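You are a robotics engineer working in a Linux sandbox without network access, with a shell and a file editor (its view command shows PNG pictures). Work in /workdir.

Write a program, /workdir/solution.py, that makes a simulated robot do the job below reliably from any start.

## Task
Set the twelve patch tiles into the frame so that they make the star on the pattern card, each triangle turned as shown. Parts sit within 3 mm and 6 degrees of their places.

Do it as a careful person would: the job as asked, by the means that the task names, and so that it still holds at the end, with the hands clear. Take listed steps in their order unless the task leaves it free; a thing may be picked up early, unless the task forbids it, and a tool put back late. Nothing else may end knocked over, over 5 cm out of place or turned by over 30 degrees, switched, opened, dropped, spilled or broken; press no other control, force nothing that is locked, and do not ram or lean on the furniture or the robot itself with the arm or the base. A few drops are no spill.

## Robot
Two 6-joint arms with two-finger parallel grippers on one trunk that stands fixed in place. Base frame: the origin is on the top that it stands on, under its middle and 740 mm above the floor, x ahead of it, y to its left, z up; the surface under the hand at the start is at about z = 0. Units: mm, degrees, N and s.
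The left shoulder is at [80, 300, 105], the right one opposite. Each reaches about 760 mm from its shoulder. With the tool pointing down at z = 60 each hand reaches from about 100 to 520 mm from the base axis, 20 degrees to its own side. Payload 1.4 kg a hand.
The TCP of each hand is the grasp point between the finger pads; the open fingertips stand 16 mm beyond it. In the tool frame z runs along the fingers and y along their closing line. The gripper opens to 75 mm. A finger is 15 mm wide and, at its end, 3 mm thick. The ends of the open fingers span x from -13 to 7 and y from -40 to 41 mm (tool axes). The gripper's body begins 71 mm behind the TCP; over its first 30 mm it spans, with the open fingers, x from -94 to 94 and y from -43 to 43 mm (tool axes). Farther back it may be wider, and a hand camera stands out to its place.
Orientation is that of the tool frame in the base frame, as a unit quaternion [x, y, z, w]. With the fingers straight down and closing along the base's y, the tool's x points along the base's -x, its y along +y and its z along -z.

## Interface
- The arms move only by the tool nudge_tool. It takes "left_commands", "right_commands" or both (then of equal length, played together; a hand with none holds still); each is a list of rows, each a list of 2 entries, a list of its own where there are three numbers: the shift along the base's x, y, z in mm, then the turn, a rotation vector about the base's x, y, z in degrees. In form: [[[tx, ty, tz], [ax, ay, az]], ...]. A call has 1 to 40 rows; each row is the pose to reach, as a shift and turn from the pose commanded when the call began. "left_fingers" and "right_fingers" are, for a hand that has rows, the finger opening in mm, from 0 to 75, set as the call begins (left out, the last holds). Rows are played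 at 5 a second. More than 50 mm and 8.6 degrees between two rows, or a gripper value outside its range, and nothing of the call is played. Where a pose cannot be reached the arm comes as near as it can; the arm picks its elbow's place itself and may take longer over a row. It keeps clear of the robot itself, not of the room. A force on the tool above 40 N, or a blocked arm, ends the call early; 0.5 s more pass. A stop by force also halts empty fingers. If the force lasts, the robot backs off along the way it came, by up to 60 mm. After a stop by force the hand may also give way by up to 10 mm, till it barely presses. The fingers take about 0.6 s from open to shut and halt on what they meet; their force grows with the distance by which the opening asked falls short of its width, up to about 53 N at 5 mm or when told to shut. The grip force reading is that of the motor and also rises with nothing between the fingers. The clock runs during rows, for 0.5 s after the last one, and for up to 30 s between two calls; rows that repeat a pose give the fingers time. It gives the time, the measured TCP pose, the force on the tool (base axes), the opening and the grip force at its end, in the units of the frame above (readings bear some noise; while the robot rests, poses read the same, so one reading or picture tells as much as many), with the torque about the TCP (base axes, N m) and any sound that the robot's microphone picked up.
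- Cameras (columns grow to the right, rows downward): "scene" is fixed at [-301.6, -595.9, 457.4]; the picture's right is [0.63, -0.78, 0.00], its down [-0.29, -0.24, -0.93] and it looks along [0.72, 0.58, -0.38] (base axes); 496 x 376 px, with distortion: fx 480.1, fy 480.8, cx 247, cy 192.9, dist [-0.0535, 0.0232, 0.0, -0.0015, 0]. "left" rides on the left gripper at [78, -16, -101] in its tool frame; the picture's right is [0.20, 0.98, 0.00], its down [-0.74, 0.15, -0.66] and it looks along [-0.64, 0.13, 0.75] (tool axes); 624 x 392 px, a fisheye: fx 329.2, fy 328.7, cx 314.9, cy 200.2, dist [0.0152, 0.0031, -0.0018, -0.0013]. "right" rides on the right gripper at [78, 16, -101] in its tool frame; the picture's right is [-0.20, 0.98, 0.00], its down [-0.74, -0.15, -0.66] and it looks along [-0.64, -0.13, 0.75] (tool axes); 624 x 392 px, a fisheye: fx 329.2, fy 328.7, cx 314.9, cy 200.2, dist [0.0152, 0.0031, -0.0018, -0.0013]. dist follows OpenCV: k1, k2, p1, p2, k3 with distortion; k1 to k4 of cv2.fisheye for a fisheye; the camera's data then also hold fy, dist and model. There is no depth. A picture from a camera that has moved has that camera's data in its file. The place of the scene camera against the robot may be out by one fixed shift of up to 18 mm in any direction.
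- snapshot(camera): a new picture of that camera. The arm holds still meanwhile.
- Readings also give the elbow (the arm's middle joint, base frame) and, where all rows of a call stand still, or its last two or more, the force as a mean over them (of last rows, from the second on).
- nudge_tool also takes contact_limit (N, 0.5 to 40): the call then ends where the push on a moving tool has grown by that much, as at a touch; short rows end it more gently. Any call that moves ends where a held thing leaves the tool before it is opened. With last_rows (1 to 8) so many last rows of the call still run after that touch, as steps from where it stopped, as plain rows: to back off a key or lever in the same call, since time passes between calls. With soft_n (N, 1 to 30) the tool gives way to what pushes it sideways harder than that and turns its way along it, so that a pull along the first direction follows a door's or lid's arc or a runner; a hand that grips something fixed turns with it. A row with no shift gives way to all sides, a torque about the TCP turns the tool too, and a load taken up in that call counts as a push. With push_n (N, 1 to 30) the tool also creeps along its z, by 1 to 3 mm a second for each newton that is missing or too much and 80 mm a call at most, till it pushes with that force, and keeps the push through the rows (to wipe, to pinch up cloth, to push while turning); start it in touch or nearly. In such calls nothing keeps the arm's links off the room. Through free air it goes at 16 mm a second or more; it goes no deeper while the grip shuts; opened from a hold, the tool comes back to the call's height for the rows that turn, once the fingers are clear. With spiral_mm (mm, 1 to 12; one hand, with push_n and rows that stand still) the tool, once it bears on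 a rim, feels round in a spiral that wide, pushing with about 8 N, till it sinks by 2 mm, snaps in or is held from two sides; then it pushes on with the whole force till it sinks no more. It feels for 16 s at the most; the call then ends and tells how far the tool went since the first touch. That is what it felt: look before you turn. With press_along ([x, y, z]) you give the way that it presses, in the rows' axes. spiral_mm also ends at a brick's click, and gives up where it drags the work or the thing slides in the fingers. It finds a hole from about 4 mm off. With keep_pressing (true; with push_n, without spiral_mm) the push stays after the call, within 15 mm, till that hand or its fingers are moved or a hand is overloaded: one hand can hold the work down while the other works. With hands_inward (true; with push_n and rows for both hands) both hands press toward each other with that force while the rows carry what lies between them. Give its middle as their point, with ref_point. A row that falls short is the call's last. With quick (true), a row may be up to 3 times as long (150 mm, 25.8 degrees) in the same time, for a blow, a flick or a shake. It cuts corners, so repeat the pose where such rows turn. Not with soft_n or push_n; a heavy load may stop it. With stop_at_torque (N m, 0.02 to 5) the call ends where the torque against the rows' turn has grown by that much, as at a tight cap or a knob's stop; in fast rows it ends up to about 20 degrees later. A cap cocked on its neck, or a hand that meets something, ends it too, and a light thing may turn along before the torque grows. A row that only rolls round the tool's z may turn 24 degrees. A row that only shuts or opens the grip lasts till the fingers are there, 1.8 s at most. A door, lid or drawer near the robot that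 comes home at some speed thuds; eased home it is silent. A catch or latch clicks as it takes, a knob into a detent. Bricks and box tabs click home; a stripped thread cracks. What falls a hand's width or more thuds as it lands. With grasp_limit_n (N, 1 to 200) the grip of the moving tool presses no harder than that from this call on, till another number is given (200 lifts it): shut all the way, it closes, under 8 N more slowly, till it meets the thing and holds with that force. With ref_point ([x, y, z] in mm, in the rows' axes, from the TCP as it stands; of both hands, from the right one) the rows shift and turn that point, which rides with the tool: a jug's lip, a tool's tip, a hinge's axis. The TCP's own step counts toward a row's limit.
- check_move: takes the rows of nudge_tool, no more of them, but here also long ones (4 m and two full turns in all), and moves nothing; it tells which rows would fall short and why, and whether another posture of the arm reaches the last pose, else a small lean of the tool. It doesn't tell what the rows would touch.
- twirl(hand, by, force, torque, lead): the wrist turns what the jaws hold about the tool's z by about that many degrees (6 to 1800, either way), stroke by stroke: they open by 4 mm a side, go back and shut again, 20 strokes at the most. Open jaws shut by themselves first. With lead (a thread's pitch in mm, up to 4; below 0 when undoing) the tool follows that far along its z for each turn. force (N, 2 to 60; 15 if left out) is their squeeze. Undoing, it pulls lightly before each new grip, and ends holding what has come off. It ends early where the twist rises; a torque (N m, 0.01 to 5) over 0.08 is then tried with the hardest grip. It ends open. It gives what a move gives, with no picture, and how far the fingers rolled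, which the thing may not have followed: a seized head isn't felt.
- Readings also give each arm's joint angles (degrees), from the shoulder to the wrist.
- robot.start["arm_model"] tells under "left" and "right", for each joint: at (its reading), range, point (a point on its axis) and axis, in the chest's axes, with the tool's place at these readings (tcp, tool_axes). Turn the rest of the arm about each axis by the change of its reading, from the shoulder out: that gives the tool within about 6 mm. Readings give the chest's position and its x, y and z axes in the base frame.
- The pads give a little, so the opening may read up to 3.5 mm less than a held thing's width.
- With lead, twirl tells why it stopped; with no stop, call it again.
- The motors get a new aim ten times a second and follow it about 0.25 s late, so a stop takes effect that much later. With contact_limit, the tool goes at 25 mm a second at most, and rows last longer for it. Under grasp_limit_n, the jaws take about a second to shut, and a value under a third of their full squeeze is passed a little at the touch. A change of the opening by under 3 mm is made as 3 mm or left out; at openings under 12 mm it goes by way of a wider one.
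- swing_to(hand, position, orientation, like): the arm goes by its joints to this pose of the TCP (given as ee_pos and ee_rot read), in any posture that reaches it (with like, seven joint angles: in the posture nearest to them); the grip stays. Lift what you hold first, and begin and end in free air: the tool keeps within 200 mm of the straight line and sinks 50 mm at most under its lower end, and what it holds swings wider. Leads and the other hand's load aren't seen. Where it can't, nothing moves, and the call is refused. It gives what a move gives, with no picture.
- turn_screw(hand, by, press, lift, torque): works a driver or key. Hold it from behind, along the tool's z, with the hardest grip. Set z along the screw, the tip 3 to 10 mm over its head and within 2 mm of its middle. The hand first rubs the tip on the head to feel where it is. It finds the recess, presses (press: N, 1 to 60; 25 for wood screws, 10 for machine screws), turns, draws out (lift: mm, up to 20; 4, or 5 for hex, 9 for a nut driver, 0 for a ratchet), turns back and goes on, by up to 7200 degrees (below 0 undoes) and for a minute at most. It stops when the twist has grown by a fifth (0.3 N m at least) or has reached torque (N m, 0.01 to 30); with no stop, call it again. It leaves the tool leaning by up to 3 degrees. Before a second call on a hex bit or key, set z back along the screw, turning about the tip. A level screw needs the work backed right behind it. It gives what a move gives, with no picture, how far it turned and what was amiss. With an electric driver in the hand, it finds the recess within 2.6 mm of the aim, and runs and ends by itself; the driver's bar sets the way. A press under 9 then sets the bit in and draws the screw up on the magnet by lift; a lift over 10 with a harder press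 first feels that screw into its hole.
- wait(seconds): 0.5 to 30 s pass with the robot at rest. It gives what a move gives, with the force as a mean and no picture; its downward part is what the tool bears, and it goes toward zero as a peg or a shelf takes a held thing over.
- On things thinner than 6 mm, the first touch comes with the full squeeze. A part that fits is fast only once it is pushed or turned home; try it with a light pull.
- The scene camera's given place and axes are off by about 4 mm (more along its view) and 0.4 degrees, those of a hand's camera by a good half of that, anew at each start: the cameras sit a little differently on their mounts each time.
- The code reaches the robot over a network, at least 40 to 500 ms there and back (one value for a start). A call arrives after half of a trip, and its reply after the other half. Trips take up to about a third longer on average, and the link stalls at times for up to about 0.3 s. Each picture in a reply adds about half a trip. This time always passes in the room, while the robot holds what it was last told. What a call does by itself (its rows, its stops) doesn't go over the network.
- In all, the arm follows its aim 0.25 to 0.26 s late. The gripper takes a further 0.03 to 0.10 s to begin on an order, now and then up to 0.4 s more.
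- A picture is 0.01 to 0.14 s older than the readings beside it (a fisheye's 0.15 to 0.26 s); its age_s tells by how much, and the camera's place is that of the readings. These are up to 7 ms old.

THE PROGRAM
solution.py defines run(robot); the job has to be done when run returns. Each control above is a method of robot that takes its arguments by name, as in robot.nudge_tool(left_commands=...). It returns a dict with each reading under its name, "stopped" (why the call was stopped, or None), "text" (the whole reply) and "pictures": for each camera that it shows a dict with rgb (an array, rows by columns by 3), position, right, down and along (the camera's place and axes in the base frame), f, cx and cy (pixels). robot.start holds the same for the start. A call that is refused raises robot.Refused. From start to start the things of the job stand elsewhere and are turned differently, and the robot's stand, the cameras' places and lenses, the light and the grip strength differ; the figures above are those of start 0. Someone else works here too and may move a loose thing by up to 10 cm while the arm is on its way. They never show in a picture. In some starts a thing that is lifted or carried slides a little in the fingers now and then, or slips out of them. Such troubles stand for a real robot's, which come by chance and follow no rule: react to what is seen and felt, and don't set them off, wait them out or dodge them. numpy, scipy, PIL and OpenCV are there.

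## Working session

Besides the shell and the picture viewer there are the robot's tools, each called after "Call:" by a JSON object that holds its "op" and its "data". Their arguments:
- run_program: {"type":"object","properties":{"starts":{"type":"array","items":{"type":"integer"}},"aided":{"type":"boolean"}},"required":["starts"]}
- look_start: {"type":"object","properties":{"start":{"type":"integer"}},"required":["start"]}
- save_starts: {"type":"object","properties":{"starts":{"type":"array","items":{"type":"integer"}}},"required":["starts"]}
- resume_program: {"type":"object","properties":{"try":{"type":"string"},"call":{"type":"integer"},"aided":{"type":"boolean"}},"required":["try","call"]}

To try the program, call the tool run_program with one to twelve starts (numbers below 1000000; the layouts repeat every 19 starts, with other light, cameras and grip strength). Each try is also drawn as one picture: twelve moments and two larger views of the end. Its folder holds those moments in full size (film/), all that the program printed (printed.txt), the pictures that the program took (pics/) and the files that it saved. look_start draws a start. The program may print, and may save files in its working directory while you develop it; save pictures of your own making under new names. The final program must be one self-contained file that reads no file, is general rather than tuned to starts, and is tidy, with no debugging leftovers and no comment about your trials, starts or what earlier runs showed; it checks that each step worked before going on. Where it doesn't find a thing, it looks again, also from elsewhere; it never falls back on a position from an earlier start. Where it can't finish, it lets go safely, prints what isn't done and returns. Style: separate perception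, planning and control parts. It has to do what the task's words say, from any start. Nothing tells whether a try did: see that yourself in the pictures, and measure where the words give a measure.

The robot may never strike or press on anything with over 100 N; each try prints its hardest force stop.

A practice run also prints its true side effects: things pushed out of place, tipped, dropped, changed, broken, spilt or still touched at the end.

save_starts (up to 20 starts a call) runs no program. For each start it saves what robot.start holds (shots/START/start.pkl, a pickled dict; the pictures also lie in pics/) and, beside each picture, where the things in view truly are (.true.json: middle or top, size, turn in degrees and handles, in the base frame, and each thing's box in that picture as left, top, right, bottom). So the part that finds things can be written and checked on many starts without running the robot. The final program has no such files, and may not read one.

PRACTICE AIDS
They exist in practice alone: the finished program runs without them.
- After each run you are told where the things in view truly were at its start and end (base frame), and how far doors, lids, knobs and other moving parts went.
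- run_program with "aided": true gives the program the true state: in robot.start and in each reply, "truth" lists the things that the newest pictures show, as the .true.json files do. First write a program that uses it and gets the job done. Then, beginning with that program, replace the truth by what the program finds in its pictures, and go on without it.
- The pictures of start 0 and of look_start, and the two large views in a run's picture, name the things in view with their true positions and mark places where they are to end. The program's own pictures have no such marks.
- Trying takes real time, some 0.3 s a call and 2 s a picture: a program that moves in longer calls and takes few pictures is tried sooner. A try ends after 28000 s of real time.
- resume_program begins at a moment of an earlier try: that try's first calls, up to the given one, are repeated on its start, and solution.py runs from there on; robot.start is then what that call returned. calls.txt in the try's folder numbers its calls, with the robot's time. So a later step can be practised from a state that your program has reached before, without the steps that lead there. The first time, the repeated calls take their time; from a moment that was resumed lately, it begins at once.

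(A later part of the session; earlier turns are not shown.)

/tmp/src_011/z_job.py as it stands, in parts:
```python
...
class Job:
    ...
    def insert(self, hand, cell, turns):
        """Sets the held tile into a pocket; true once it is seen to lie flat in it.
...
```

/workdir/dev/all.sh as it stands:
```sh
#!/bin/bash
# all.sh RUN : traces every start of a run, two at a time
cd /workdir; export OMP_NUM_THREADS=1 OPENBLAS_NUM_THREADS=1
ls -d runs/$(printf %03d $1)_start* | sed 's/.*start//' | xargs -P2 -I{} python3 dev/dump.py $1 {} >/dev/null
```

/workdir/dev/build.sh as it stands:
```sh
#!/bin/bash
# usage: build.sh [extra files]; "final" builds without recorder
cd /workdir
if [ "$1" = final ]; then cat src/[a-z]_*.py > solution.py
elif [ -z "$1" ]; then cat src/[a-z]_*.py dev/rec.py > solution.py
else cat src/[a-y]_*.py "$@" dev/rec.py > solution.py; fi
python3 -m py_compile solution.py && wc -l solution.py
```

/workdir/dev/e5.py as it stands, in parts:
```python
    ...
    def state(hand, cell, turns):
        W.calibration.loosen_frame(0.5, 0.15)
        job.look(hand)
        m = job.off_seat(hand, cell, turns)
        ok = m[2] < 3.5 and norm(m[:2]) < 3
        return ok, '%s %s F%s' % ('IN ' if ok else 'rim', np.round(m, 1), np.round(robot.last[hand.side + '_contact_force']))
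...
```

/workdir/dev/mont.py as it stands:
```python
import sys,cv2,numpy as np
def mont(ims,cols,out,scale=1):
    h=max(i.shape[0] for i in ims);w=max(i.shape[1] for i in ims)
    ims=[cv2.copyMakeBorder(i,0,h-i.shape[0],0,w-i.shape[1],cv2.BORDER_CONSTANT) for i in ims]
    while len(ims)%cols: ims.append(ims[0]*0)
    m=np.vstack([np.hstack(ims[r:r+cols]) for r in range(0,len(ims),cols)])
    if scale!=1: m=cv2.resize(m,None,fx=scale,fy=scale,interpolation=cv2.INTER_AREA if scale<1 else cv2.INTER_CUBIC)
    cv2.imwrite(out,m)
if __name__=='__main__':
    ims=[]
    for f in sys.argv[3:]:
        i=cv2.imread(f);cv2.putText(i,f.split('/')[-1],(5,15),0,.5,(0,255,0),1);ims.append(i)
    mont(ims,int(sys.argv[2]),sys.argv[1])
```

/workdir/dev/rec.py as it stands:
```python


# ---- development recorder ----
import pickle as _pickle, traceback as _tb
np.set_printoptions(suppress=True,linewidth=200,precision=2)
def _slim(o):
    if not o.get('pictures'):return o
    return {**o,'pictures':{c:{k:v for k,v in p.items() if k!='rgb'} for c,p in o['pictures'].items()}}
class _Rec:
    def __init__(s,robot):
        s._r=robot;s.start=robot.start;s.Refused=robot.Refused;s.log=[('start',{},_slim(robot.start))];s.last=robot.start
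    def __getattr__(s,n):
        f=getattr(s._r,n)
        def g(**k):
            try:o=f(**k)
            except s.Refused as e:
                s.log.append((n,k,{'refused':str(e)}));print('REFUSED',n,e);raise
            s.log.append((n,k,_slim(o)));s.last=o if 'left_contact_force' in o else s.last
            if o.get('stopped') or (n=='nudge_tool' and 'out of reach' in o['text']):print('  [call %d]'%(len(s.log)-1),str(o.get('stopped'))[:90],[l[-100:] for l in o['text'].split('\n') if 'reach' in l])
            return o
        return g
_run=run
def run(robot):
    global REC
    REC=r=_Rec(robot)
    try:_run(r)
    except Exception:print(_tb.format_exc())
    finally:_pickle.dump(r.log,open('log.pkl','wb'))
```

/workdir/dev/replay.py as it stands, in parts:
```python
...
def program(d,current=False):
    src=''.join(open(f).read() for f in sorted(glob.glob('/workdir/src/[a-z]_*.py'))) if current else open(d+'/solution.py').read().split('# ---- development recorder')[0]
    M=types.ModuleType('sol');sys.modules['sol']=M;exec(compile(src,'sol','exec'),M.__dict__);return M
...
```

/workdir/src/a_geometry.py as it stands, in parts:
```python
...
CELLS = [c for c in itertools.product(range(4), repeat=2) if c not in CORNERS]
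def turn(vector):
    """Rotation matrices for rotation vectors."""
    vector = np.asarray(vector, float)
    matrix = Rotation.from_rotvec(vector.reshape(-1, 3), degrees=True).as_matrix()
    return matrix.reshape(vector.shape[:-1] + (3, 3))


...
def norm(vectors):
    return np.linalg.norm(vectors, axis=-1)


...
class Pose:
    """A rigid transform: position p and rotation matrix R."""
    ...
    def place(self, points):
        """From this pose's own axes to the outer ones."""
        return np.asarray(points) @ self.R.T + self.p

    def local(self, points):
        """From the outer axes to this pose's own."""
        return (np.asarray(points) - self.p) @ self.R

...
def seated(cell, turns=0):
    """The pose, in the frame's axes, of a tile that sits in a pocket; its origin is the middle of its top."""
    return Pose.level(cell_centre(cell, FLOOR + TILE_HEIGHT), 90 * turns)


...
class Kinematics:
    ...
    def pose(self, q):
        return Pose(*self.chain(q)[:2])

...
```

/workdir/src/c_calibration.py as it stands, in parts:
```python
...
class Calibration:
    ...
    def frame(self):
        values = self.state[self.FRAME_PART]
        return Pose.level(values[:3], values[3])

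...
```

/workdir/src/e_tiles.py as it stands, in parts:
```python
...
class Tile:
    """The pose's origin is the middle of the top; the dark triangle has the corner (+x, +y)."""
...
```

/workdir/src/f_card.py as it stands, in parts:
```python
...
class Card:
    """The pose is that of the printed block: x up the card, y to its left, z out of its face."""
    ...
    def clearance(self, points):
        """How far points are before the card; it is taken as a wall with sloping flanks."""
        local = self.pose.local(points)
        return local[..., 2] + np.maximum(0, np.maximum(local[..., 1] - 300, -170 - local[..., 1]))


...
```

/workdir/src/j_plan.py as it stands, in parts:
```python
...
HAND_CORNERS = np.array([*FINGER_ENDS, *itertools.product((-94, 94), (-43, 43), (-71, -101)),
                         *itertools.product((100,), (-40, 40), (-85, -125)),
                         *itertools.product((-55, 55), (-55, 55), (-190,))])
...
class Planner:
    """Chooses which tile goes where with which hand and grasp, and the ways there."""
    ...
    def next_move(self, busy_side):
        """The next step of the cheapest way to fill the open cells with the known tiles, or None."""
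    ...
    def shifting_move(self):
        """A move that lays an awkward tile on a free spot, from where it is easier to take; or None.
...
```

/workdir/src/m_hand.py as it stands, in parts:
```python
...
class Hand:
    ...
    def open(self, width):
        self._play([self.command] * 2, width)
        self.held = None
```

```bash
cd /workdir; cat dev/t11.py | head -50; cat > dev/t31.py <<'E'
"""is there a move for a last awkward tile?"""
import sys;sys.path.insert(0,'/workdir/dev')
from replay import *
M=program(None,True);rng=np.random.default_rng(int(sys.argv[1]))
import collections;C=collections.Counter()
for k in range(int(sys.argv[2])):
    W,_=pickle.load(open('/tmp/world_12_15.pkl','rb'));cal=W.calibration
    fx,fy=rng.choice([295,345,345]),rng.choice([-70,-20,30]);cal.state[:60]=rng.normal(0,1,60)*np.tile(cal.ARM_SPREAD,2)*.8
    cal.state[60:]=[fx,fy,8,0];W.card.pose=M.Pose([fx+270,fy+rng.uniform(-60,60)-50,133],M.turn(rng.uniform(-5,5)*M.Z)@M.turn(-65*M.Y))
    last=M.CELLS[rng.integers(12)];W.tiles=[M.Tile(c,W.frame@M.seated(cell,t),1,(cell,t)) for cell,(c,t) in W.card.pattern.items() if cell!=last]
    far=rng.random()<.7;dx=rng.uniform(157,166);tilt=21-(dx-157);y=rng.choice([-1,1])*rng.uniform(170,390)
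    if not far and fx==295:continue
    s=1 if far else -1
    t=M.Tile(W.card.pattern[last][0],M.Pose([fx+s*(dx+3),fy+y,25.5],M.turn(s*tilt*M.Y)@M.turn(rng.uniform(0,360)*M.Z)));W.tiles.append(t)
    P=M.Planner(W);m=P.next_move(None);r='direct' if m and m.tile is t and m.cell==last else 'other' if m else 'shift' if P.shifting_move() else 'NONE'
    C[far,r]+=1
    if r=='NONE':print(fx,fy,t.pose.p,'tilt %.0f yaw %.0f'%(tilt,t.pose.yaw%90))
print(sorted(C.items()))
E
export OMP_NUM_THREADS=1 OPENBLAS_NUM_THREADS=1; python3 dev/t31.py 1 250 & python3 dev/t31.py 2 250; wait
```

```text
from load import *
import json,time
exec(open('../src/z_job.py').read())
PAT={(0, 1): ('blue', 3), (0, 2): ('blue', 0), (1, 0): ('blue', 1), (1, 1): ('red', 1), (1, 2): ('red', 0), (1, 3): ('blue', 2), (2, 0): ('blue', 0), (2, 1): ('red', 2), (2, 2): ('red', 3), (2, 3): ('blue', 3), (3, 1): ('blue', 2), (3, 2): ('blue', 1)}
for s in range(19):
    st=pickle.load(open(f'../shots/{s}/start.pkl','rb'));H=('left','right')
    T={}
    for f in glob.glob(f'../shots/{s}/pics/*.true.json'):
        d=json.load(open(f));d=d if isinstance(d,list) else d.get('things',d)
        for t in d:T[t['name'],tuple(t['centre'])]=t
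    T=list(T.values())
    cal=Calibration({h:Kinematics(st,h) for h in H},{h:read_mount(st,h) for h in H});w=World(cal)
    F=[t for t in T if t['name']=='patch frame'][0]['centre'];cal.set_frame(Pose([F[0],F[1],8]))
    C=([t for t in T if 'pattern card' in t['name']]or[{'centre':[F[0]+275,F[1],0],'yaw':-90}])[0]
    w.card=Card(Pose([C['centre'][0]-22,C['centre'][1]-52,134],turn((C['yaw']+90)*Z)@turn(-65*Y)),PAT)
    w.tiles=[Tile(t['name'].split()[0],Pose.level([*t['centre'][:2],27],t['yaw']+180)) for t in T if 'patch tile' in t['name']]
    pl=Planner(w);out=[];side='right';t0=time.time();worst=99;n=len(w.tiles)
    while (m:=pl.next_move(side)) and len(out)<20:
        side=m.side;seat=w.frame@seated(m.cell,m.turns)
        a,b=lifted(m.tile.pose)@m.grasp,lifted(seat)@m.grasp
        cal.joints[side]=cal.joints_for(side,[a])[0];w.tiles.remove(m.tile);way=pl.way(side,a,b,m.grasp.inverse());worst=min(worst,pl.margins(side,way).min())
        pitch=np.degrees(np.arcsin(-m.grasp.R[2,0]*-1))
        w.tiles.append(Tile(m.tile.colour,seat,100,(m.cell,m.turns)))
        out.append('%s%d%d:%d%s'%(side[0],*m.cell,round(-pitch),'' if w.is_home(w.tiles[-1]) else '*'))
    print(s,F[:2],n,len(w.open_cells()),' '.join(out),'way margin %.1f'%worst,'%.1fs'%((time.time()-t0)/len(out)))
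345 -70 [508.4 200.4  25.5] tilt 18 yaw 51
345 -70 [ 509.7 -263.4   25.5] tilt 16 yaw 41
345 -20 [513.5 195.2  25.5] tilt 13 yaw 44
295 30 [462.9 202.2  25.5] tilt 13 yaw 55
295 -20 [457.9 218.7  25.5] tilt 18 yaw 51
295 -20 [461.4 195.8  25.5] tilt 15 yaw 36
[((False, 'direct'), 39), ((False, 'other'), 4), ((True, 'NONE'), 6), ((True, 'direct'), 88), ((True, 'other'), 36), ((True, 'shift'), 48)]
345 -70 [511.7 175.5  25.5] tilt 14 yaw 40
345 30 [512.8 213.4  25.5] tilt 13 yaw 39
295 30 [457.2 297.   25.5] tilt 19 yaw 45
345 -70 [506.3 162.3  25.5] tilt 20 yaw 41
[((False, 'direct'), 47), ((False, 'other'), 7), ((True, 'NONE'), 4), ((True, 'direct'), 76), ((True, 'other'), 36), ((True, 'shift'), 53)]
```

```bash
cd /workdir/dev; export OMP_NUM_THREADS=1 OPENBLAS_NUM_THREADS=1; python3 t11.py | cut -c1-170; cd ..; dev/build.sh
```

```text
0 [345.0, 30.0] 12 0 r31:10 r20:0 r21:10 r10:0 r11:0 r01:0 l32:10 l23:0 l22:0 l13:0 l12:0 l02:0 way margin 5.2 0.8s
1 [345.0, 30.0] 12 0 r31:10 r20:10 r21:10 r10:0 r11:0 r01:0 l32:10 l23:0 l22:0 l12:0 l13:0 l02:0 way margin 5.3 0.8s
2 [345.0, 30.0] 12 0 r31:10 r20:0 r21:10 r10:0 r11:0 r01:0 l32:10 l23:0 l22:0 l13:0 l12:0 l02:0 way margin 5.1 0.8s
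3 [295.0, -70.0] 12 0 r31:0 r20:0 r21:0 r10:0 r11:0 r01:0 l32:10 l23:0 l22:10 l13:0 l12:0 l02:0 way margin 8.6 0.7s
4 [295.0, 30.0] 12 0 r31:10 r20:0 r21:0 r11:0 r10:0 r01:0 l32:0 l23:0 l22:0 l13:0 l12:0 l02:0 way margin 4.8 0.7s
5 [345.0, -70.0] 12 0 r31:0 r32:10 r20:0 r21:0 r10:0 r12:0 l23:0 l22:10 l13:0 l11:10 l02:0 l01:0 way margin 7.0 0.8s
6 [295.0, -20.0] 12 0 r31:0 r21:0 r20:0 r10:0 r11:0 r01:0 l32:10 l23:0 l22:0 l13:0 l12:0 l02:0 way margin 5.6 0.7s
7 [295.0, -20.0] 12 0 r31:0 r21:0 r20:0 r10:0 r11:0 r01:0 l32:10 l23:0 l22:0 l13:0 l12:0 l02:0 way margin 10.3 0.7s
8 [345.0, -20.0] 12 0 r31:10 r20:0 r21:0 r10:0 r11:0 r01:0 l32:10 l23:0 l22:10 l13:0 l12:0 l02:0 way margin 8.0 0.7s
9 [295.0, -20.0] 12 0 r31:0 r20:0 r21:0 r10:0 r11:0 r01:0 l32:10 l23:0 l22:0 l13:0 l12:0 l02:0 way margin 10.2 0.7s
10 [345.0, -20.0] 12 0 r31:10 r20:0 r21:0 r10:0 r11:0 r01:0 l32:10 l23:0 l22:10 l13:0 l12:0 l02:0 way margin 6.1 0.7s
11 [345.0, -70.0] 12 0 r31:0 r32:10 r20:0 r21:0 r11:0 r10:0 l23:0 l22:10 l13:0 l12:0 l02:0 l01:10 way margin 7.3 0.7s
12 [345.0, 30.0] 12 0 r31:10 r20:0 r21:10 r10:0 r11:0 r01:0 l32:10 l23:0 l22:0 l13:0 l12:0 l02:0 way margin 5.3 0.8s
13 [345.0, -70.0] 11 1 r31:0 r20:0 r21:0 r10:0 r11:10 r01:0 l23:0 l22:10 l13:0 l12:10 l02:0 way margin 7.5 0.7s
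14 [345.0, 30.0] 12 0 r31:10 r20:0 r21:10 r10:0 r11:0 r01:0 l32:10 l23:0 l22:10 l13:0 l12:0 l02:0 way margin 5.1 0.8s
15 [345.0, -70.0] 11 1 r31:10 r20:0 r21:0 r10:0 r11:0 r01:0 l23:10 l22:10 l13:0 l12:0 l02:0 way margin 7.3 0.7s
16 [295.0, 30.0] 11 1 r20:0 r21:0 r10:0 r12:0 r01:0 l32:0 l23:0 l22:0 l13:0 l11:0 l02:0 way margin 10.4 0.8s
17 [345.0, 30.0] 12 0 r31:10 r20:0 r21:10 r10:0 r11:0 r01:0 l32:10 l23:0 l22:0 l13:0 l12:0 l02:0 way margin 5.3 0.7s
18 [345.0, -70.0] 12 0 r31:0 r32:10 r21:0 r20:0 r10:0 r11:0 r01:0 l23:0 l22:10 l13:0 l12:0 l02:0 way margin 7.3 0.8s
1609 solution.py
```

Call:
{"op": "run_program", "data": {"starts": [32,34,20,21,23,25]}}

```text
start 32: the program ran to its end; ended at 510 s after 302 calls; force stops 0; side effects: none; picture: runs/013_start32/film.png
truly, at the start (base frame, mm): red patch tile middle [417.0, -285.0, 18.0], turned 109.0 degrees; blue patch tile middle [316.0, -341.0, 18.0], turned 164.0 degrees; blue patch tile middle [447.0, 146.0, 18.0], turned -3.0 degrees; red patch tile middle [304.0, 297.0, 18.0], turned -39.0 degrees; blue patch tile middle [324.0, -245.0, 18.0], turned -89.0 degrees; red patch tile middle [447.0, 247.0, 18.0], turned 68.0 degrees; blue patch tile middle [185.0, -256.0, 16.0], turned 139.0 degrees; blue patch tile middle [214.0, -438.0, 18.0], turned -64.0 degrees; red patch tile middle [509.0, -458.0, 16.0], turned 129.0 degrees; blue patch tile middle [349.0, 161.0, 18.0], turned 0.0 degrees; blue patch tile middle [280.0, 222.0, 18.0], turned -171.0 degrees; label feeder middle [331.0, 260.0, -84.0], turned -90.0 degrees; patch frame middle [345.0, -70.0, 23.0], turned -90.0 degrees; purple work board middle [345.0, -70.0, 4.0], turned -90.0 degrees; star pattern card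 middle [641.0, -116.0, 133.0], turned -92.0 degrees; grooved post middle [371.0, 304.0, -278.0], turned -82.0 degrees
truly, at the end (base frame, mm): red patch tile middle [375.0, -100.0, 28.0], turned 0.0 degrees; blue patch tile middle [375.0, -160.0, 28.0], turned 180.0 degrees; blue patch tile middle [315.0, 20.0, 28.0], turned 0.0 degrees; red patch tile middle [315.0, -40.0, 28.0], turned 180.0 degrees; blue patch tile middle [315.0, -160.0, 28.0], turned -90.0 degrees; blue patch tile middle [434.0, -40.0, 28.0], turned -90.0 degrees; red patch tile middle [375.0, -40.0, 28.0], turned 90.0 degrees; blue patch tile middle [255.0, -40.0, 28.0], turned 180.0 degrees; blue patch tile middle [435.0, -100.0, 28.0], turned 0.0 degrees; red patch tile middle [315.0, -100.0, 28.0], turned -89.0 degrees; blue patch tile middle [375.0, 20.0, 28.0], turned 89.0 degrees; blue patch tile middle [255.0, -100.0, 28.0], turned 90.0 degrees; label feeder middle [331.0, 260.0, -84.0], turned -90.0 degrees; patch frame middle [345.0, -70.0, 23.0], turned -90.0 degrees; purple work board middle [345.0, -70.0, 4.0], turned -90.0 degrees; grooved post middle [371.0, 304.0, -278.0], turned -82.0 degrees
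  [call 52] stopped in row 5 (right hand): the held thing left the tool; the commanded pose is now the []
All twelve tiles sit in the frame as the card shows.

start 34: the program ran to its end; ended at 563 s after 260 calls; force stops 0; side effects: none; picture: runs/013_start34/film.png
truly, at the start (base frame, mm): red patch tile middle [467.0, -245.0, 18.0], turned -154.0 degrees; blue patch tile middle [313.0, -380.0, 18.0], turned 49.0 degrees; blue patch tile middle [458.0, 138.0, 18.0], turned 134.0 degrees; red patch tile middle [252.0, 231.0, 18.0], turned 89.0 degrees; blue patch tile middle [191.0, 132.0, 18.0], turned 74.0 degrees; blue patch tile middle [508.0, -405.0, 16.0], turned 37.0 degrees; red patch tile middle [469.0, 249.0, 18.0], turned -15.0 degrees; blue patch tile middle [272.0, -239.0, 18.0], turned -4.0 degrees; blue patch tile middle [199.0, -376.0, 18.0], turned 48.0 degrees; red patch tile middle [422.0, -439.0, 18.0], turned -25.0 degrees; blue patch tile middle [372.0, 309.0, 18.0], turned 151.0 degrees; blue patch tile middle [364.0, 162.0, 18.0], turned 7.0 degrees; label feeder middle [331.0, 260.0, -84.0], turned -90.0 degrees; patch frame middle [345.0, -70.0, 23.0], turned -90.0 degrees; purple work board middle [345.0, -70.0, 4.0], turned -90.0 degrees; star pattern card middle [631.0, -93.0, 133.0], turned -86.0 degrees
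truly, at the end (base frame, mm): red patch tile middle [375.0, -100.0, 28.0], turned 0.0 degrees; blue patch tile middle [375.0, -160.0, 28.0], turned 180.0 degrees; blue patch tile middle [375.0, 20.0, 28.0], turned 90.0 degrees; red patch tile middle [375.0, -40.0, 28.0], turned 90.0 degrees; blue patch tile middle [435.0, -100.0, 28.0], turned 0.0 degrees; blue patch tile middle [435.0, -40.0, 28.0], turned -90.0 degrees; red patch tile middle [315.0, -40.0, 28.0], turned 180.0 degrees; blue patch tile middle [315.0, -160.0, 28.0], turned -91.0 degrees; blue patch tile middle [255.0, -100.0, 28.0], turned 90.0 degrees; red patch tile middle [315.0, -100.0, 28.0], turned -90.0 degrees; blue patch tile middle [255.0, -40.0, 28.0], turned -180.0 degrees; blue patch tile middle [315.0, 20.0, 28.0], turned 0.0 degrees; label feeder middle [331.0, 260.0, -84.0], turned -90.0 degrees; patch frame middle [345.0, -70.0, 23.0], turned -90.0 degrees; purple work board middle [345.0, -70.0, 4.0], turned -90.0 degrees; grooved post middle [371.0, 304.0, -278.0], turned -82.0 degrees
All twelve tiles sit in the frame as the card shows.

start 20: the program ran to its end; ended at 523 s after 330 calls; force stops 0; side effects: none; picture: runs/013_start20/film.png
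truly, at the start (base frame, mm): red patch tile middle [433.0, -177.0, 18.0], turned -27.0 degrees; blue patch tile middle [391.0, -342.0, 18.0], turned -162.0 degrees; blue patch tile middle [409.0, 210.0, 18.0], turned 55.0 degrees; red patch tile middle [466.0, 319.0, 18.0], turned 158.0 degrees; blue patch tile middle [250.0, 225.0, 18.0], turned -91.0 degrees; blue patch tile middle [490.0, -275.0, 18.0], turned 142.0 degrees; red patch tile middle [321.0, 391.0, 18.0], turned 14.0 degrees; blue patch tile middle [208.0, -181.0, 18.0], turned -41.0 degrees; blue patch tile middle [186.0, -303.0, 17.0], turned 93.0 degrees; red patch tile middle [304.0, -323.0, 18.0], turned 88.0 degrees; blue patch tile middle [183.0, 269.0, 16.0], turned 102.0 degrees; blue patch tile middle [324.0, 213.0, 18.0], turned -18.0 degrees; label feeder middle [331.0, 360.0, -84.0], turned -90.0 degrees; patch frame middle [345.0, 30.0, 23.0], turned -90.0 degrees; purple work board middle [345.0, 30.0, 4.0], turned -90.0 degrees; star pattern card middle [625.0, 37.0, 133.0], turned -93.0 degrees
truly, at the end (base frame, mm): red patch tile middle [375.0, 0.0, 28.0], turned 0.0 degrees; blue patch tile middle [316.0, -60.0, 28.0], turned -90.0 degrees; blue patch tile middle [435.0, 0.0, 28.0], turned -1.0 degrees; red patch tile middle [376.0, 60.0, 28.0], turned 90.0 degrees; blue patch tile middle [435.0, 60.0, 28.0], turned -89.0 degrees; blue patch tile middle [376.0, -60.0, 28.0], turned -180.0 degrees; red patch tile middle [315.0, 60.0, 28.0], turned -180.0 degrees; blue patch tile middle [375.0, 120.0, 28.0], turned 89.0 degrees; blue patch tile middle [256.0, 0.0, 28.0], turned 90.0 degrees; red patch tile middle [316.0, 0.0, 28.0], turned -90.0 degrees; blue patch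 tile middle [255.0, 60.0, 28.0], turned -180.0 degrees; blue patch tile middle [316.0, 120.0, 28.0], turned 0.0 degrees; label feeder middle [331.0, 360.0, -84.0], turned -90.0 degrees; patch frame middle [345.0, 30.0, 23.0], turned -90.0 degrees; purple work board middle [345.0, 30.0, 4.0], turned -90.0 degrees; grooved post middle [371.0, 404.0, -278.0], turned -82.0 degrees
  [call 240] None ["as the arm can: row 1 (row 1: the arm would meet the robot's body; short by 10.0 mm and 0.0 degrees)"]
  [call 242] None [" as the arm can: row 1 (row 1: the arm would meet the robot's body; short by 5.0 mm and 1.0 degrees)"]
All twelve tiles sit in the frame as the card shows.

start 21: the program ran to its end; ended at 472 s after 261 calls; force stops 0; side effects: none; picture: runs/013_start21/film.png
truly, at the start (base frame, mm): red patch tile middle [401.0, -171.0, 18.0], turned -47.0 degrees; blue patch tile middle [487.0, -315.0, 18.0], turned 97.0 degrees; blue patch tile middle [430.0, 225.0, 18.0], turned -179.0 degrees; blue patch tile middle [298.0, 235.0, 18.0], turned 91.0 degrees; blue patch tile middle [316.0, -289.0, 18.0], turned -9.0 degrees; red patch tile middle [481.0, 397.0, 18.0], turned 125.0 degrees; blue patch tile middle [232.0, -185.0, 18.0], turned 36.0 degrees; blue patch tile middle [217.0, -264.0, 18.0], turned 61.0 degrees; red patch tile middle [424.0, -324.0, 18.0], turned -91.0 degrees; blue patch tile middle [242.0, 394.0, 18.0], turned -75.0 degrees; blue patch tile middle [324.0, 361.0, 18.0], turned -76.0 degrees; patch frame middle [345.0, 30.0, 23.0], turned -90.0 degrees; purple work board middle [345.0, 30.0, 4.0], turned -90.0 degrees; star pattern card middle [631.0, 34.0, 133.0], turned -91.0 degrees; grooved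 post middle [371.0, 404.0, -278.0], turned -82.0 degrees; grooved post middle [456.0, 406.0, -278.0], turned -95.0 degrees
truly, at the end (base frame, mm): red patch tile middle [375.0, 0.0, 28.0], turned 0.0 degrees; blue patch tile middle [435.0, 0.0, 28.0], turned 0.0 degrees; blue patch tile middle [315.0, 120.0, 28.0], turned 0.0 degrees; red patch tile middle [315.0, 60.0, 28.0], turned 180.0 degrees; blue patch tile middle [375.0, 120.0, 28.0], turned 90.0 degrees; blue patch tile middle [315.0, -60.0, 28.0], turned -90.0 degrees; red patch tile middle [375.0, 60.0, 28.0], turned 90.0 degrees; blue patch tile middle [375.0, -60.0, 28.0], turned 180.0 degrees; blue patch tile middle [255.0, 0.0, 28.0], turned 90.0 degrees; red patch tile middle [314.0, 0.0, 28.0], turned -90.0 degrees; blue patch tile middle [255.0, 60.0, 28.0], turned 180.0 degrees; blue patch tile middle [435.0, 60.0, 28.0], turned -90.0 degrees; patch frame middle [345.0, 30.0, 23.0], turned -90.0 degrees; purple work board middle [345.0, 30.0, 4.0], turned -90.0 degrees; grooved post middle [371.0, 404.0, -278.0], turned -82.0 degrees; brass thumb nut middle [225.0, 320.0, -305.0], turned 180.0 degrees
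All twelve tiles sit in the frame as the card shows.

start 23: the program ran to its end; ended at 514 s after 269 calls; force stops 0; side effects: none; picture: runs/013_start23/film.png
truly, at the start (base frame, mm): red patch tile middle [380.0, -165.0, 18.0], turned -83.0 degrees; blue patch tile middle [455.0, -275.0, 16.0], turned 124.0 degrees; blue patch tile middle [393.0, 220.0, 18.0], turned 166.0 degrees; red patch tile middle [205.0, 360.0, 18.0], turned 75.0 degrees; blue patch tile middle [182.0, 289.0, 18.0], turned -114.0 degrees; blue patch tile middle [279.0, -142.0, 18.0], turned -83.0 degrees; red patch tile middle [453.0, 333.0, 17.0], turned -28.0 degrees; blue patch tile middle [170.0, -143.0, 18.0], turned -106.0 degrees; red patch tile middle [302.0, -263.0, 18.0], turned 108.0 degrees; blue patch tile middle [381.0, 407.0, 18.0], turned -153.0 degrees; blue patch tile middle [276.0, 357.0, 18.0], turned -20.0 degrees; patch frame middle [295.0, 30.0, 23.0], turned -90.0 degrees; purple work board middle [295.0, 30.0, 4.0], turned -90.0 degrees; star pattern card middle [571.0, -12.0, 133.0], turned -89.0 degrees
truly, at the end (base frame, mm): red patch tile middle [265.0, 60.0, 28.0], turned -180.0 degrees; blue patch tile middle [325.0, -60.0, 28.0], turned 180.0 degrees; blue patch tile middle [265.0, 120.0, 28.0], turned 0.0 degrees; red patch tile middle [265.0, 0.0, 28.0], turned -90.0 degrees; blue patch tile middle [205.0, 60.0, 28.0], turned -180.0 degrees; blue patch tile middle [385.0, 0.0, 28.0], turned 1.0 degrees; red patch tile middle [325.0, 0.0, 28.0], turned 0.0 degrees; blue patch tile middle [265.0, -60.0, 28.0], turned -90.0 degrees; blue patch tile middle [205.0, 0.0, 28.0], turned 90.0 degrees; red patch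 tile middle [325.0, 60.0, 28.0], turned 90.0 degrees; blue patch tile middle [325.0, 120.0, 28.0], turned 90.0 degrees; blue patch tile middle [385.0, 60.0, 28.0], turned -90.0 degrees; patch frame middle [295.0, 30.0, 23.0], turned -90.0 degrees; purple work board middle [295.0, 30.0, 4.0], turned -90.0 degrees; star pattern card middle [574.0, -15.0, 133.0], turned -88.0 degrees
  [call 152] None [" as the arm can: row 3 (row 3: the arm would meet the robot's body; short by 7.0 mm and 1.0 degrees)"]
  [call 195] stopped in row 5 (left hand): the held thing left the tool; the commanded pose is now the  []
All twelve tiles sit in the frame as the card shows.

start 25: the program ran to its end; ended at 428 s after 246 calls; force stops 0; side effects: none; picture: runs/013_start25/film.png
truly, at the start (base frame, mm): red patch tile middle [394.0, -199.0, 18.0], turned 78.0 degrees; blue patch tile middle [431.0, -379.0, 18.0], turned 96.0 degrees; blue patch tile middle [381.0, 185.0, 18.0], turned -179.0 degrees; red patch tile middle [342.0, 284.0, 18.0], turned -87.0 degrees; blue patch tile middle [387.0, 350.0, 18.0], turned 77.0 degrees; blue patch tile middle [274.0, -286.0, 18.0], turned 67.0 degrees; red patch tile middle [460.0, 299.0, 15.0], turned 111.0 degrees; blue patch tile middle [414.0, -280.0, 18.0], turned -137.0 degrees; blue patch tile middle [172.0, -394.0, 18.0], turned 150.0 degrees; red patch tile middle [360.0, -398.0, 18.0], turned 14.0 degrees; blue patch tile middle [291.0, 212.0, 18.0], turned -103.0 degrees; blue patch tile middle [243.0, 323.0, 18.0], turned -88.0 degrees; pin box middle [345.0, -365.0, -105.0], turned -96.0 degrees; teal work board middle [250.0, -365.0, -118.0], turned -90.0 degrees; patch frame middle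 [295.0, -20.0, 23.0], turned -90.0 degrees; purple work board middle [295.0, -20.0, 4.0], turned -90.0 degrees
truly, at the end (base frame, mm): red patch tile middle [325.0, -50.0, 28.0], turned 0.0 degrees; blue patch tile middle [205.0, -50.0, 28.0], turned 90.0 degrees; blue patch tile middle [385.0, 10.0, 28.0], turned -90.0 degrees; red patch tile middle [265.0, -50.0, 28.0], turned -90.0 degrees; blue patch tile middle [265.0, 70.0, 28.0], turned 0.0 degrees; blue patch tile middle [325.0, -110.0, 28.0], turned -180.0 degrees; red patch tile middle [325.0, 10.0, 28.0], turned 90.0 degrees; blue patch tile middle [265.0, -110.0, 28.0], turned -90.0 degrees; blue patch tile middle [385.0, -50.0, 28.0], turned 0.0 degrees; red patch tile middle [265.0, 10.0, 28.0], turned -180.0 degrees; blue patch tile middle [325.0, 70.0, 28.0], turned 90.0 degrees; blue patch tile middle [205.0, 10.0, 28.0], turned -180.0 degrees; pin box middle [345.0, -365.0, -105.0], turned -96.0 degrees; teal work board middle [250.0, -365.0, -118.0], turned -90.0 degrees; button tin middle [155.0, -370.0, -105.0], turned -75.0 degrees; patch frame middle [295.0, -20.0, 23.0], turned -90.0 degrees
All twelve tiles sit in the frame as the card shows.
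```

```bash
cd /workdir; dev/all.sh 13; for s in 32 34 20 23; do echo == $s; grep -v ' look \|shut\|pick True\|insert True\|find_frame True\|read_card' /tmp/trace_13_$s.txt | cut -c1-110; done
```

```text
== 32
   6   survey
  21   survey
  30 MOVE right blue [ 219.1 -445.6   26.3] yaw 115 tilt 0.6 None -> (3, 1) 2 pitch 0
  46 MOVE right blue [ 331.5 -253.6   25.5] yaw 91 tilt 3.9 None -> (3, 2) 1 pitch 10
  56 MOVE right blue [ 321.7 -256.3   24.7] yaw 90 tilt 1.1 None -> (3, 2) 1 pitch 10
  73 MOVE right blue [ 321.3 -352.5   23.8] yaw -17 tilt 0.7 None -> (2, 0) 0 pitch 0
  92 MOVE right red [ 424.6 -298.7   23.6] yaw -72 tilt 0.6 None -> (2, 1) 2 pitch 0
 109   cannot follow
 110 MOVE right blue [198.  147.7  21.5] yaw -40 tilt 3.5 None -> (1, 0) 1 pitch 0
 129 MOVE right red [ 514.4 -469.6   24.3] yaw -51 tilt 12.5 None -> (1, 1) 1 pitch 25
 147   cannot follow
 148   cannot follow
 149   cannot follow
 150   cannot follow
 151   cannot follow
 152 MOVE right blue [ 188.2 -262.2   22.3] yaw -41 tilt 14.1 None -> (0, 2) 0 pitch 15
 171 MOVE left blue [367.4 151.9  23.4] yaw -179 tilt 0.6 None -> (2, 3) 3 pitch 10
 192 MOVE left red [461.4 234.7  23.7] yaw -113 tilt 0.4 None -> (2, 2) 3 pitch 18
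 217 MOVE left blue [460.5 130.8  21.9] yaw 175 tilt 0.6 None -> (1, 3) 2 pitch 10
 236 MOVE left red [323.4 286.5  24.6] yaw 139 tilt 1.0 None -> (1, 2) 0 pitch 10
 252 MOVE left blue [297.  211.   24.6] yaw 7 tilt 0.9 None -> (0, 1) 3 pitch 10
 286   inspect False
 287 MOVE right red [ 323.9 -108.7   31.9] yaw 90 tilt 6.1 None -> (1, 1) 1 pitch 0
 289   pick False
 301   inspect True
== 34
   6   survey
  21   survey
  30 MOVE right blue [195.6 130.9  26.6] yaw -106 tilt 0.6 None -> (3, 1) 2 pitch 10
  47 MOVE right blue [ 329.3 -378.6   28.5] yaw -129 tilt 1.4 None -> (2, 0) 0 pitch 0
  63 MOVE right red [ 477.9 -243.1   26.1] yaw 26 tilt 0.4 None -> (2, 1) 2 pitch 0
  80 MOVE right blue [ 285.9 -237.6   26.5] yaw 178 tilt 4.0 None -> (1, 0) 1 pitch 0
  96 MOVE right red [ 434.9 -439.9   24.5] yaw 155 tilt 0.5 None -> (1, 1) 1 pitch 0
 112 MOVE right blue [ 215.7 -377.    28.3] yaw -131 tilt 0.7 None -> (0, 1) 3 pitch 0
 129 MOVE left blue [464.1 137.9  27.9] yaw -45 tilt 1.6 None -> (2, 3) 3 pitch 10
 146 MOVE left red [255.4 229.1  27.4] yaw -91 tilt 1.0 None -> (2, 2) 3 pitch 10
 162 MOVE left blue [370.1 165.8  25.1] yaw -172 tilt 0.4 None -> (1, 3) 2 pitch 0
 181 MOVE left red [473.9 251.2  25.9] yaw 165 tilt 0.3 None -> (1, 2) 0 pitch 10
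 198 MOVE left blue [377.1 307.1  27.2] yaw -29 tilt 1.2 None -> (0, 2) 0 pitch 0
 216 MOVE right blue [ 523.4 -400.2   25.4] yaw -143 tilt 13.5 None -> None 0 pitch 26
 222   lay_down
 228 MOVE right blue [ 355.3 -359.9   26.8] yaw -142 tilt 1.4 None -> (3, 2) 1 pitch 15
 259   inspect True
== 20
   6   survey
  21   survey
  28 MOVE right blue [ 498.  -268.1   26.8] yaw -37 tilt 0.3 None -> (2, 0) 0 pitch 10
  44 MOVE right red [ 440.9 -170.2   26.3] yaw 154 tilt 0.4 None -> (2, 1) 2 pitch 10
  62 MOVE right blue [ 402.4 -338.    25.4] yaw 19 tilt 0.8 None -> (1, 0) 1 pitch 0
  79 MOVE right red [ 312.5 -321.8   27.1] yaw -91 tilt 0.9 None -> (1, 1) 1 pitch 0
  95 MOVE right blue [ 213.6 -179.6   29.2] yaw 140 tilt 1.1 None -> (0, 1) 3 pitch 0
 111   cannot follow
 112   cannot follow
 113   cannot follow
 114   cannot follow
 116 MOVE left blue [258.1   3.3  36.2] yaw -89 tilt 0.4 ((0, 1), 3) -> (2, 3) 3 pitch 0
 132 MOVE left blue [245.8 224.6  27. ] yaw 88 tilt 2.0 None -> (3, 2) 1 pitch 10
 148 MOVE left blue [407.9 219.5  23.9] yaw -123 tilt 1.5 None -> (3, 1) 2 pitch 10
 164 MOVE left red [461.  320.7  28.4] yaw -22 tilt 1.1 None -> (2, 2) 3 pitch 0
 181 MOVE left red [310. 400.  25.] yaw -164 tilt 1.5 None -> (1, 2) 0 pitch 0
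 197   cannot follow
 198 MOVE left blue [320.4 219.5  24.7] yaw 163 tilt 0.9 None -> (1, 3) 2 pitch 0
 214   cannot follow
 215   cannot follow
 216   cannot follow
 218   cannot follow
 219   cannot follow
 220   cannot follow
 221   cannot follow
 222   cannot follow
 223   cannot follow
 225   cannot follow
 226   cannot follow
 227   cannot follow
 228   cannot follow
 230   cannot follow
 231   cannot follow
 233   cannot follow
 235   cannot follow
 236   cannot follow
 237 MOVE right blue [ 190.3 -304.    25.9] yaw -86 tilt 20.2 None -> None 0 pitch 19
 243   pick False
 245   cannot follow
 247   cannot follow
 248   cannot follow
 249 MOVE right blue [ 189.4 -302.    27.1] yaw -85 tilt 20.0 None -> None 0 pitch 28
 255   lay_down
 261 MOVE right blue [ 282.9 -173.8   27.5] yaw -87 tilt 1.0 None -> (0, 1) 3 pitch 0
 280   cannot follow
 281   cannot follow
 282   cannot follow
 283   cannot follow
 284 MOVE left blue [174.8 270.3  23.2] yaw -76 tilt 15.8 None -> None 0 pitch 35
 291   lay_down
 297 MOVE left blue [276.3 245.4  27. ] yaw -76 tilt 1.8 None -> (0, 2) 0 pitch 0
 329   inspect True
== 23
   6   survey
  21   survey
  28 MOVE right blue [ 278.8 -141.2   26.8] yaw 96 tilt 1.3 None -> (3, 1) 2 pitch 10
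  47 MOVE right red [ 300.8 -263.4   26.5] yaw -73 tilt 0.3 None -> (2, 2) 3 pitch 10
  64 MOVE right blue [ 456.1 -278.1   26. ] yaw -56 tilt 15.4 None -> (2, 0) 0 pitch 18
  82 MOVE right blue [ 171.3 -142.8   27.1] yaw 74 tilt 1.0 None -> (1, 0) 1 pitch 0
  98 MOVE right red [ 377.3 -166.5   26.6] yaw 96 tilt 0.4 None -> (1, 2) 0 pitch 0
 114 MOVE right blue [ 167.9 -346.5   24.7] yaw 97 tilt 0.6 None -> (0, 1) 3 pitch 0
 131 MOVE left blue [278.6 357.9  28.5] yaw 160 tilt 1.2 None -> (3, 2) 1 pitch 0
 149 MOVE left blue [188.4 286.7  31.7] yaw 67 tilt 3.9 None -> (2, 3) 3 pitch 0
 155   pick False
 156 MOVE left blue [383.5 407.8  28.7] yaw 27 tilt 0.7 None -> (2, 3) 3 pitch 0
 173 MOVE left red [458.5 333.3  26.7] yaw 152 tilt 16.6 None -> (2, 1) 2 pitch 18
 189 MOVE left red [205.9 361.7  26.7] yaw -106 tilt 0.4 None -> (1, 1) 1 pitch 0
 199 MOVE left red [206.6 361.5  27.4] yaw -106 tilt 0.8 None -> (1, 1) 1 pitch 0
 218   cannot follow
 219 MOVE left blue [393.9 217.5  26.7] yaw -15 tilt 0.1 None -> (1, 3) 2 pitch 0
 236   cannot follow
 237 MOVE left blue [181.4 290.2  28.1] yaw 65 tilt 0.3 None -> (0, 2) 0 pitch 15
 268   inspect True
```

```bash
cd /workdir; python3 - <<'E'
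import json,glob,pickle,numpy as np
for t in json.load(open('shots/4/pics/000_scene.true.json'))['things']:
    if 'card' in t['name']:print(t)
L=pickle.load(open('runs/013_start23/log.pkl','rb'))
np.set_printoptions(suppress=True,linewidth=200,precision=1)
for i,(n,k,o) in enumerate(L):
    if n=='nudge_tool':
        s='left' if 'left_commands' in k else 'right'
        f=np.array(o[s+'_contact_force']);snd=[l for l in o['text'].split('\n') if 'sound' in l.lower() or 'hear' in l.lower()]
        if np.linalg.norm(f)>6 or snd:print(i,s,o[s+'_ee_pos'],f,snd)
E
ls runs/013_start23 runs/013_start23/film
```

```text
{'name': 'star pattern card', 'centre': [571.0, -12.0, 133.0], 'size': [420.0, 193.0, 265.0], 'yaw': -89.0, 'tilt': 0, 'foot_top_z': [0.0, 265.0], 'box': [105, 104, 270, 237]}
168 left [322.9, 120.2, 40.9] [ 3.7 -2.4  7.7] []
170 left [322.8, 121.5, 41.1] [0.9 0.6 6.3] []
231 left [265.4, 119.2, 40.0] [ 1.4 -0.7  6.1] []
runs/013_start23:
calls.txt
film
film.png
log.pkl
pics
printed.txt
solution.py

runs/013_start23/film:
00_0s.png
01_28s.png
02_56s.png
03_80s.png
04_105s.png
05_133s.png
06_168s.png
07_214s.png
08_275s.png
09_342s.png
10_425s.png
11_514s.png
```

View /workdir/runs/013_start23/film.png

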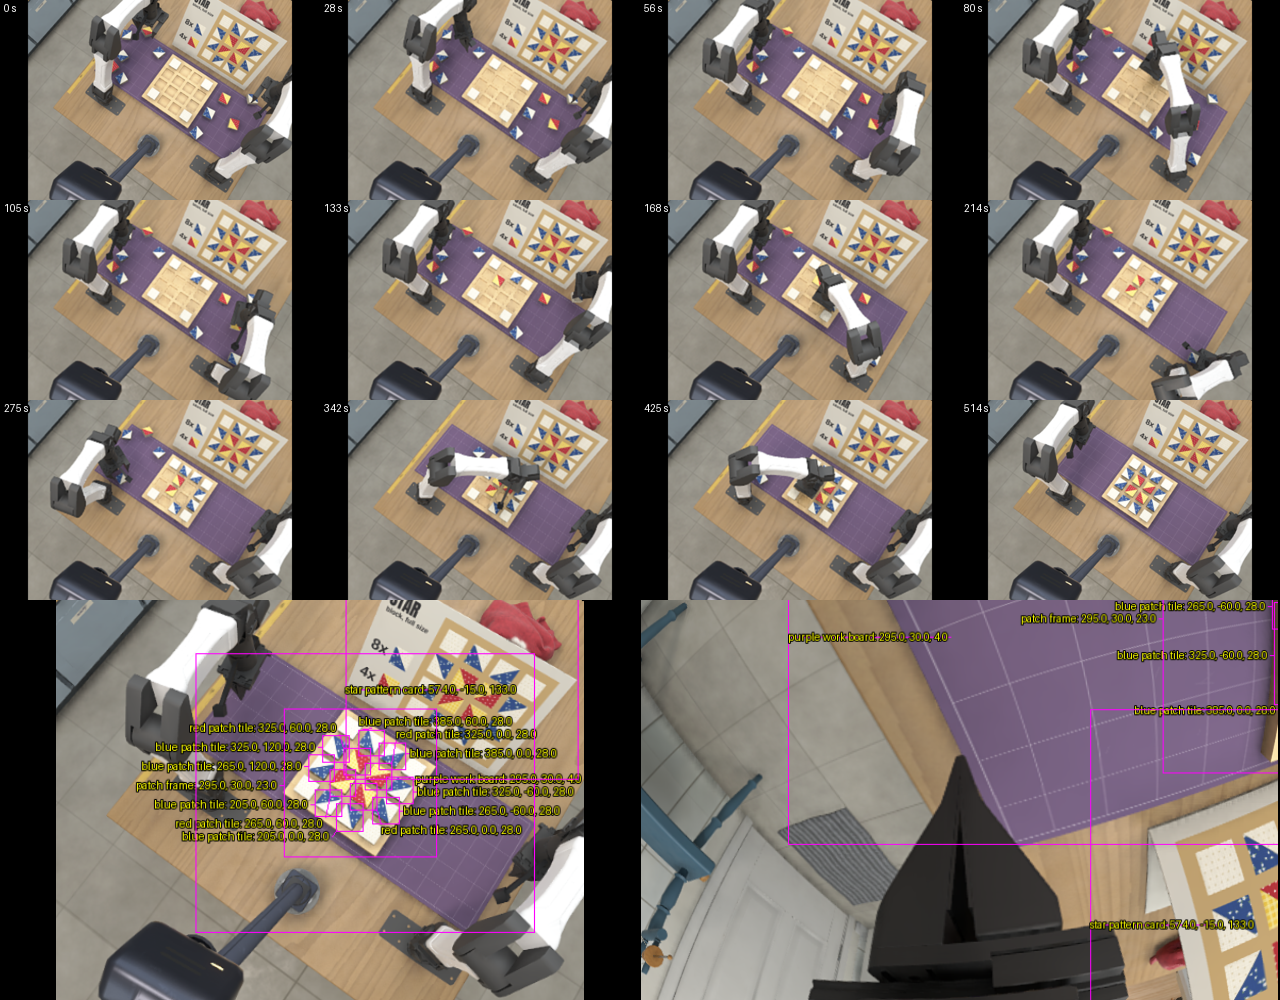

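```bash
cd /workdir; python3 - <<'E'
import cv2,glob,numpy as np,pickle
F=sorted(glob.glob('runs/013_start23/film/*.png'));I=[cv2.imread(f,0).astype(np.float32) for f in F];print(I[0].shape)
h,w=I[0].shape
for name,(x0,x1,y0,y1) in dict(right=(.78,.93,.2,.4),left=(.58,.7,.02,.15)).items():
    c=lambda im:im[int(y0*h):int(y1*h),int(x0*w):int(x1*w)]
    print(name,[(f.split('_')[-1][:-4],np.round(cv2.phaseCorrelate(c(I[0]),c(im))[0],1).tolist()) for f,im in zip(F,I)])
L=pickle.load(open('runs/013_start23/log.pkl','rb'))
print([(i,round(o['clock'])) for i,(n,k,o) in enumerate(L) if 'clock' in o and i%8==0])
E
```

```text
(400, 640)
right [('0s', [0.0, 0.0]), ('28s', [0.1, 0.0]), ('56s', [0.0, 0.1]), ('80s', [0.1, 0.2]), ('105s', [0.1, 0.2]), ('133s', [-1.0, -15.1]), ('168s', [1.3, -1.0]), ('214s', [1.3, -0.9]), ('275s', [1.3, -1.0]), ('342s', [1.3, -1.0]), ('425s', [1.3, -1.0]), ('514s', [1.3, -1.2])]
left [('0s', [0.0, 0.0]), ('28s', [-0.1, 0.1]), ('56s', [-0.0, 0.1]), ('80s', [-0.0, 0.1]), ('105s', [-0.1, 0.1]), ('133s', [1.1, 0.2]), ('168s', [1.1, 0.2]), ('214s', [1.1, 0.2]), ('275s', [1.1, 0.2]), ('342s', [1.1, 0.2]), ('425s', [1.1, 0.2]), ('514s', [1.0, 0.0])]
[(0, 0), (24, 56), (32, 70), (40, 84), (48, 96), (80, 147), (88, 160), (96, 172), (104, 184), (112, 201), (120, 216), (128, 232), (136, 249), (144, 262), (152, 277), (168, 307), (176, 321), (184, 338), (192, 352), (200, 362), (216, 393), (224, 408), (256, 476), (264, 498)]
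```

```bash
cd /workdir; sed -n '/^  6[0-9]/,/^  7[4]/p' /tmp/trace_13_23.txt | cut -c1-170; cat > /tmp/a.py <<'E'
import sys;sys.path.insert(0,'/workdir/dev')
from load import *
import pickle
L=pickle.load(open('/tmp/looks_13_23.pkl','rb'))
log=pickle.load(open('/workdir/runs/013_start23/log.pkl','rb'))
for l in L:
    if 62<=l['i']<=74:
        card=Card(Pose(*l['card']),{});t=Pose(*l['tool']);P=t.place(HAND_CORNERS)
        print(l['i'],l['file'][-14:],log[l['i']-1][2]['clock'],t.p,'x',t.R[:,0],'z',t.R[:,2],'clear',card.clearance(P).min().round(1))
        if l['i'] in(66,68):print(np.c_[HAND_CORNERS,P,card.pose.local(P),card.clearance(P)].round(0))
print(card.pose.p,card.pose.R)
E
python3 /tmp/a.py
```

```text
  60     look r 077_right [320.2  57.6  44.3] frame True 269/279 s0.5 seen 2 known 11 open 11 held[-3.6  0.   7.8] rel[-0.1 -0.3  0.4  0.   0.2 -0.1] F [2.9 3.8 2.3]
  60   insert True
  63     look r 081_right [320.4  57.6  73.8] frame True 314/337 s0.7 seen 3 known 12 open 10  F [1.8 4.  0.3]
  64 MOVE right blue [ 456.1 -278.1   26. ] yaw -56 tilt 15.4 None -> (2, 0) 0 pitch 18
  66     look r 085_right [ 455.9 -289.8   81.9] frame True 131/136 s0.6 seen 3 known 12 open 10  F [-1.1  0.6  0.2]
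  68     look r 087_right [ 449.2 -282.3   36. ] frame True 68/68 s0.7 seen 2 known 12 open 10  F [-0.2 -0.9  0.8]
  69     shut 42.6
  70   pick True
  72     look r 092_right [323.6 -72.   79.7] frame True 356/374 s0.7 seen 1 known 11 open 10 held[-5.8  0.  10.6] rel[ 0.3 -1.2 34.5  0.5 -0.1 -0.4] F [ 1.9  2.3 -0.2]
  74     look r 094_right [323.8 -71.9  57.9] frame True 336/361 s1.3 seen 1 known 11 open 10 held[-4.5  0.   9.2] rel[ 0.4 -2.7 13.7  0.4 -0.2 -0.2] F [-1.3  0.3 -0.3]
63 /081_right.png 117.9 [320.37  57.64  73.76] x [-0.98  0.01 -0.18] z [ 0.18 -0.01 -0.98] clear 145.1
66 /085_right.png 125.6 [ 455.92 -289.79   81.86] x [-0.84 -0.53 -0.1 ] z [ 0.    0.18 -0.98] clear 44.7
[[ -13.  -36.   16.  486. -310.   62.  -74. -237.   21.   88.]
 [ -13.   36.   16.  448. -250.   73.  -87. -178.   60.   68.]
 [   7.  -36.   16.  469. -320.   60.  -83. -248.   35.  113.]
 [   7.   36.   16.  431. -261.   71.  -96. -189.   74.   93.]
 [ -94.  -43.  -71.  558. -289.  155.   41. -210.    5.   45.]
 [ -94.  -43. -101.  558. -295.  184.   67. -214.   20.   64.]
 [ -94.   43.  -71.  512. -218.  168.   25. -139.   52.   52.]
 [ -94.   43. -101.  512. -223.  197.   51. -143.   67.   67.]
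 [  94.  -43.  -71.  400. -388.  136.  -49. -314.  133.  277.]
 [  94.  -43. -101.  399. -394.  165.  -23. -318.  148.  296.]
 [  94.   43.  -71.  353. -317.  149.  -64. -244.  180.  254.]
 [  94.   43. -101.  353. -322.  178.  -39. -248.  194.  272.]
 [ 100.  -40.  -85.  393. -391.  149.  -40. -317.  145.  293.]
 [ 100.  -40. -125.  393. -399.  188.   -6. -323.  165.  318.]
 [ 100.   40.  -85.  350. -325.  161.  -55. -252.  189.  271.]
 [ 100.   40. -125.  350. -332.  201.  -20. -257.  209.  296.]
 [ -55.  -55. -190.  531. -341.  266.  127. -257.   84.  171.]
 [ -55.   55. -190.  472. -250.  283.  107. -167.  144.  144.]
 [  55.  -55. -190.  439. -399.  255.   74. -319.  158.  307.]
 [  55.   55. -190.  379. -308.  272.   54. -229.  218.  277.]]
68 /087_right.png 128.7 [ 449.22 -282.27   36.  ] x [-0.84 -0.53 -0.08] z [-0.01  0.18 -0.98] clear 19.8
[[ -13.  -36.   16.  479. -302.   16. -117. -232.    4.   66.]
 [ -13.   36.   16.  441. -243.   27. -130. -173.   43.   46.]
 [   7.  -36.   16.  462. -313.   14. -127. -243.   18.   91.]
 [   7.   36.   16.  424. -253.   25. -140. -184.   57.   71.]
 [ -94.  -43.  -71.  553. -281.  107.   -3. -204.  -14.   20.]
 [ -94.  -43. -101.  553. -286.  136.   23. -208.    1.   38.]
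 [ -94.   43.  -71.  507. -209.  120.  -19. -133.   33.   33.]
 [ -94.   43. -101.  507. -215.  150.    7. -137.   47.   47.]
 [  94.  -43.  -71.  394. -380.   91.  -90. -309.  115.  254.]
 [  94.  -43. -101.  394. -386.  121.  -64. -313.  130.  273.]
 [  94.   43.  -71.  348. -309.  105. -106. -239.  162.  231.]
 [  94.   43. -101.  348. -314.  134.  -80. -242.  177.  249.]
 [ 100.  -40.  -85.  388. -383.  105.  -81. -312.  128.  270.]
 [ 100.  -40. -125.  388. -390.  145.  -46. -317.  147.  294.]
 [ 100.   40.  -85.  345. -317.  118.  -96. -246.  172.  248.]
 [ 100.   40. -125.  345. -324.  157.  -61. -251.  191.  272.]
 [ -55.  -55. -190.  528. -332.  219.   84. -251.   63.  144.]
 [ -55.   55. -190.  469. -241.  236.   64. -160.  123.  123.]
 [  55.  -55. -190.  435. -391.  210.   33. -312.  139.  281.]
 [  55.   55. -190.  376. -299.  227.   14. -222.  199.  251.]]
72 /092_right.png 136.6 [323.61 -72.01  79.72] x [-0.02 -0.95 -0.31] z [ 0.01  0.31 -0.95] clear 131.7
74 /094_right.png 138.9 [323.76 -71.86  57.93] x [-0.01 -0.95 -0.31] z [ 0.01  0.31 -0.95] clear 120.6
[548.66 -77.43 126.57] [[ 0.5   0.03 -0.87]
 [-0.06  1.    0.  ]
 [ 0.86  0.05  0.5 ]]
```

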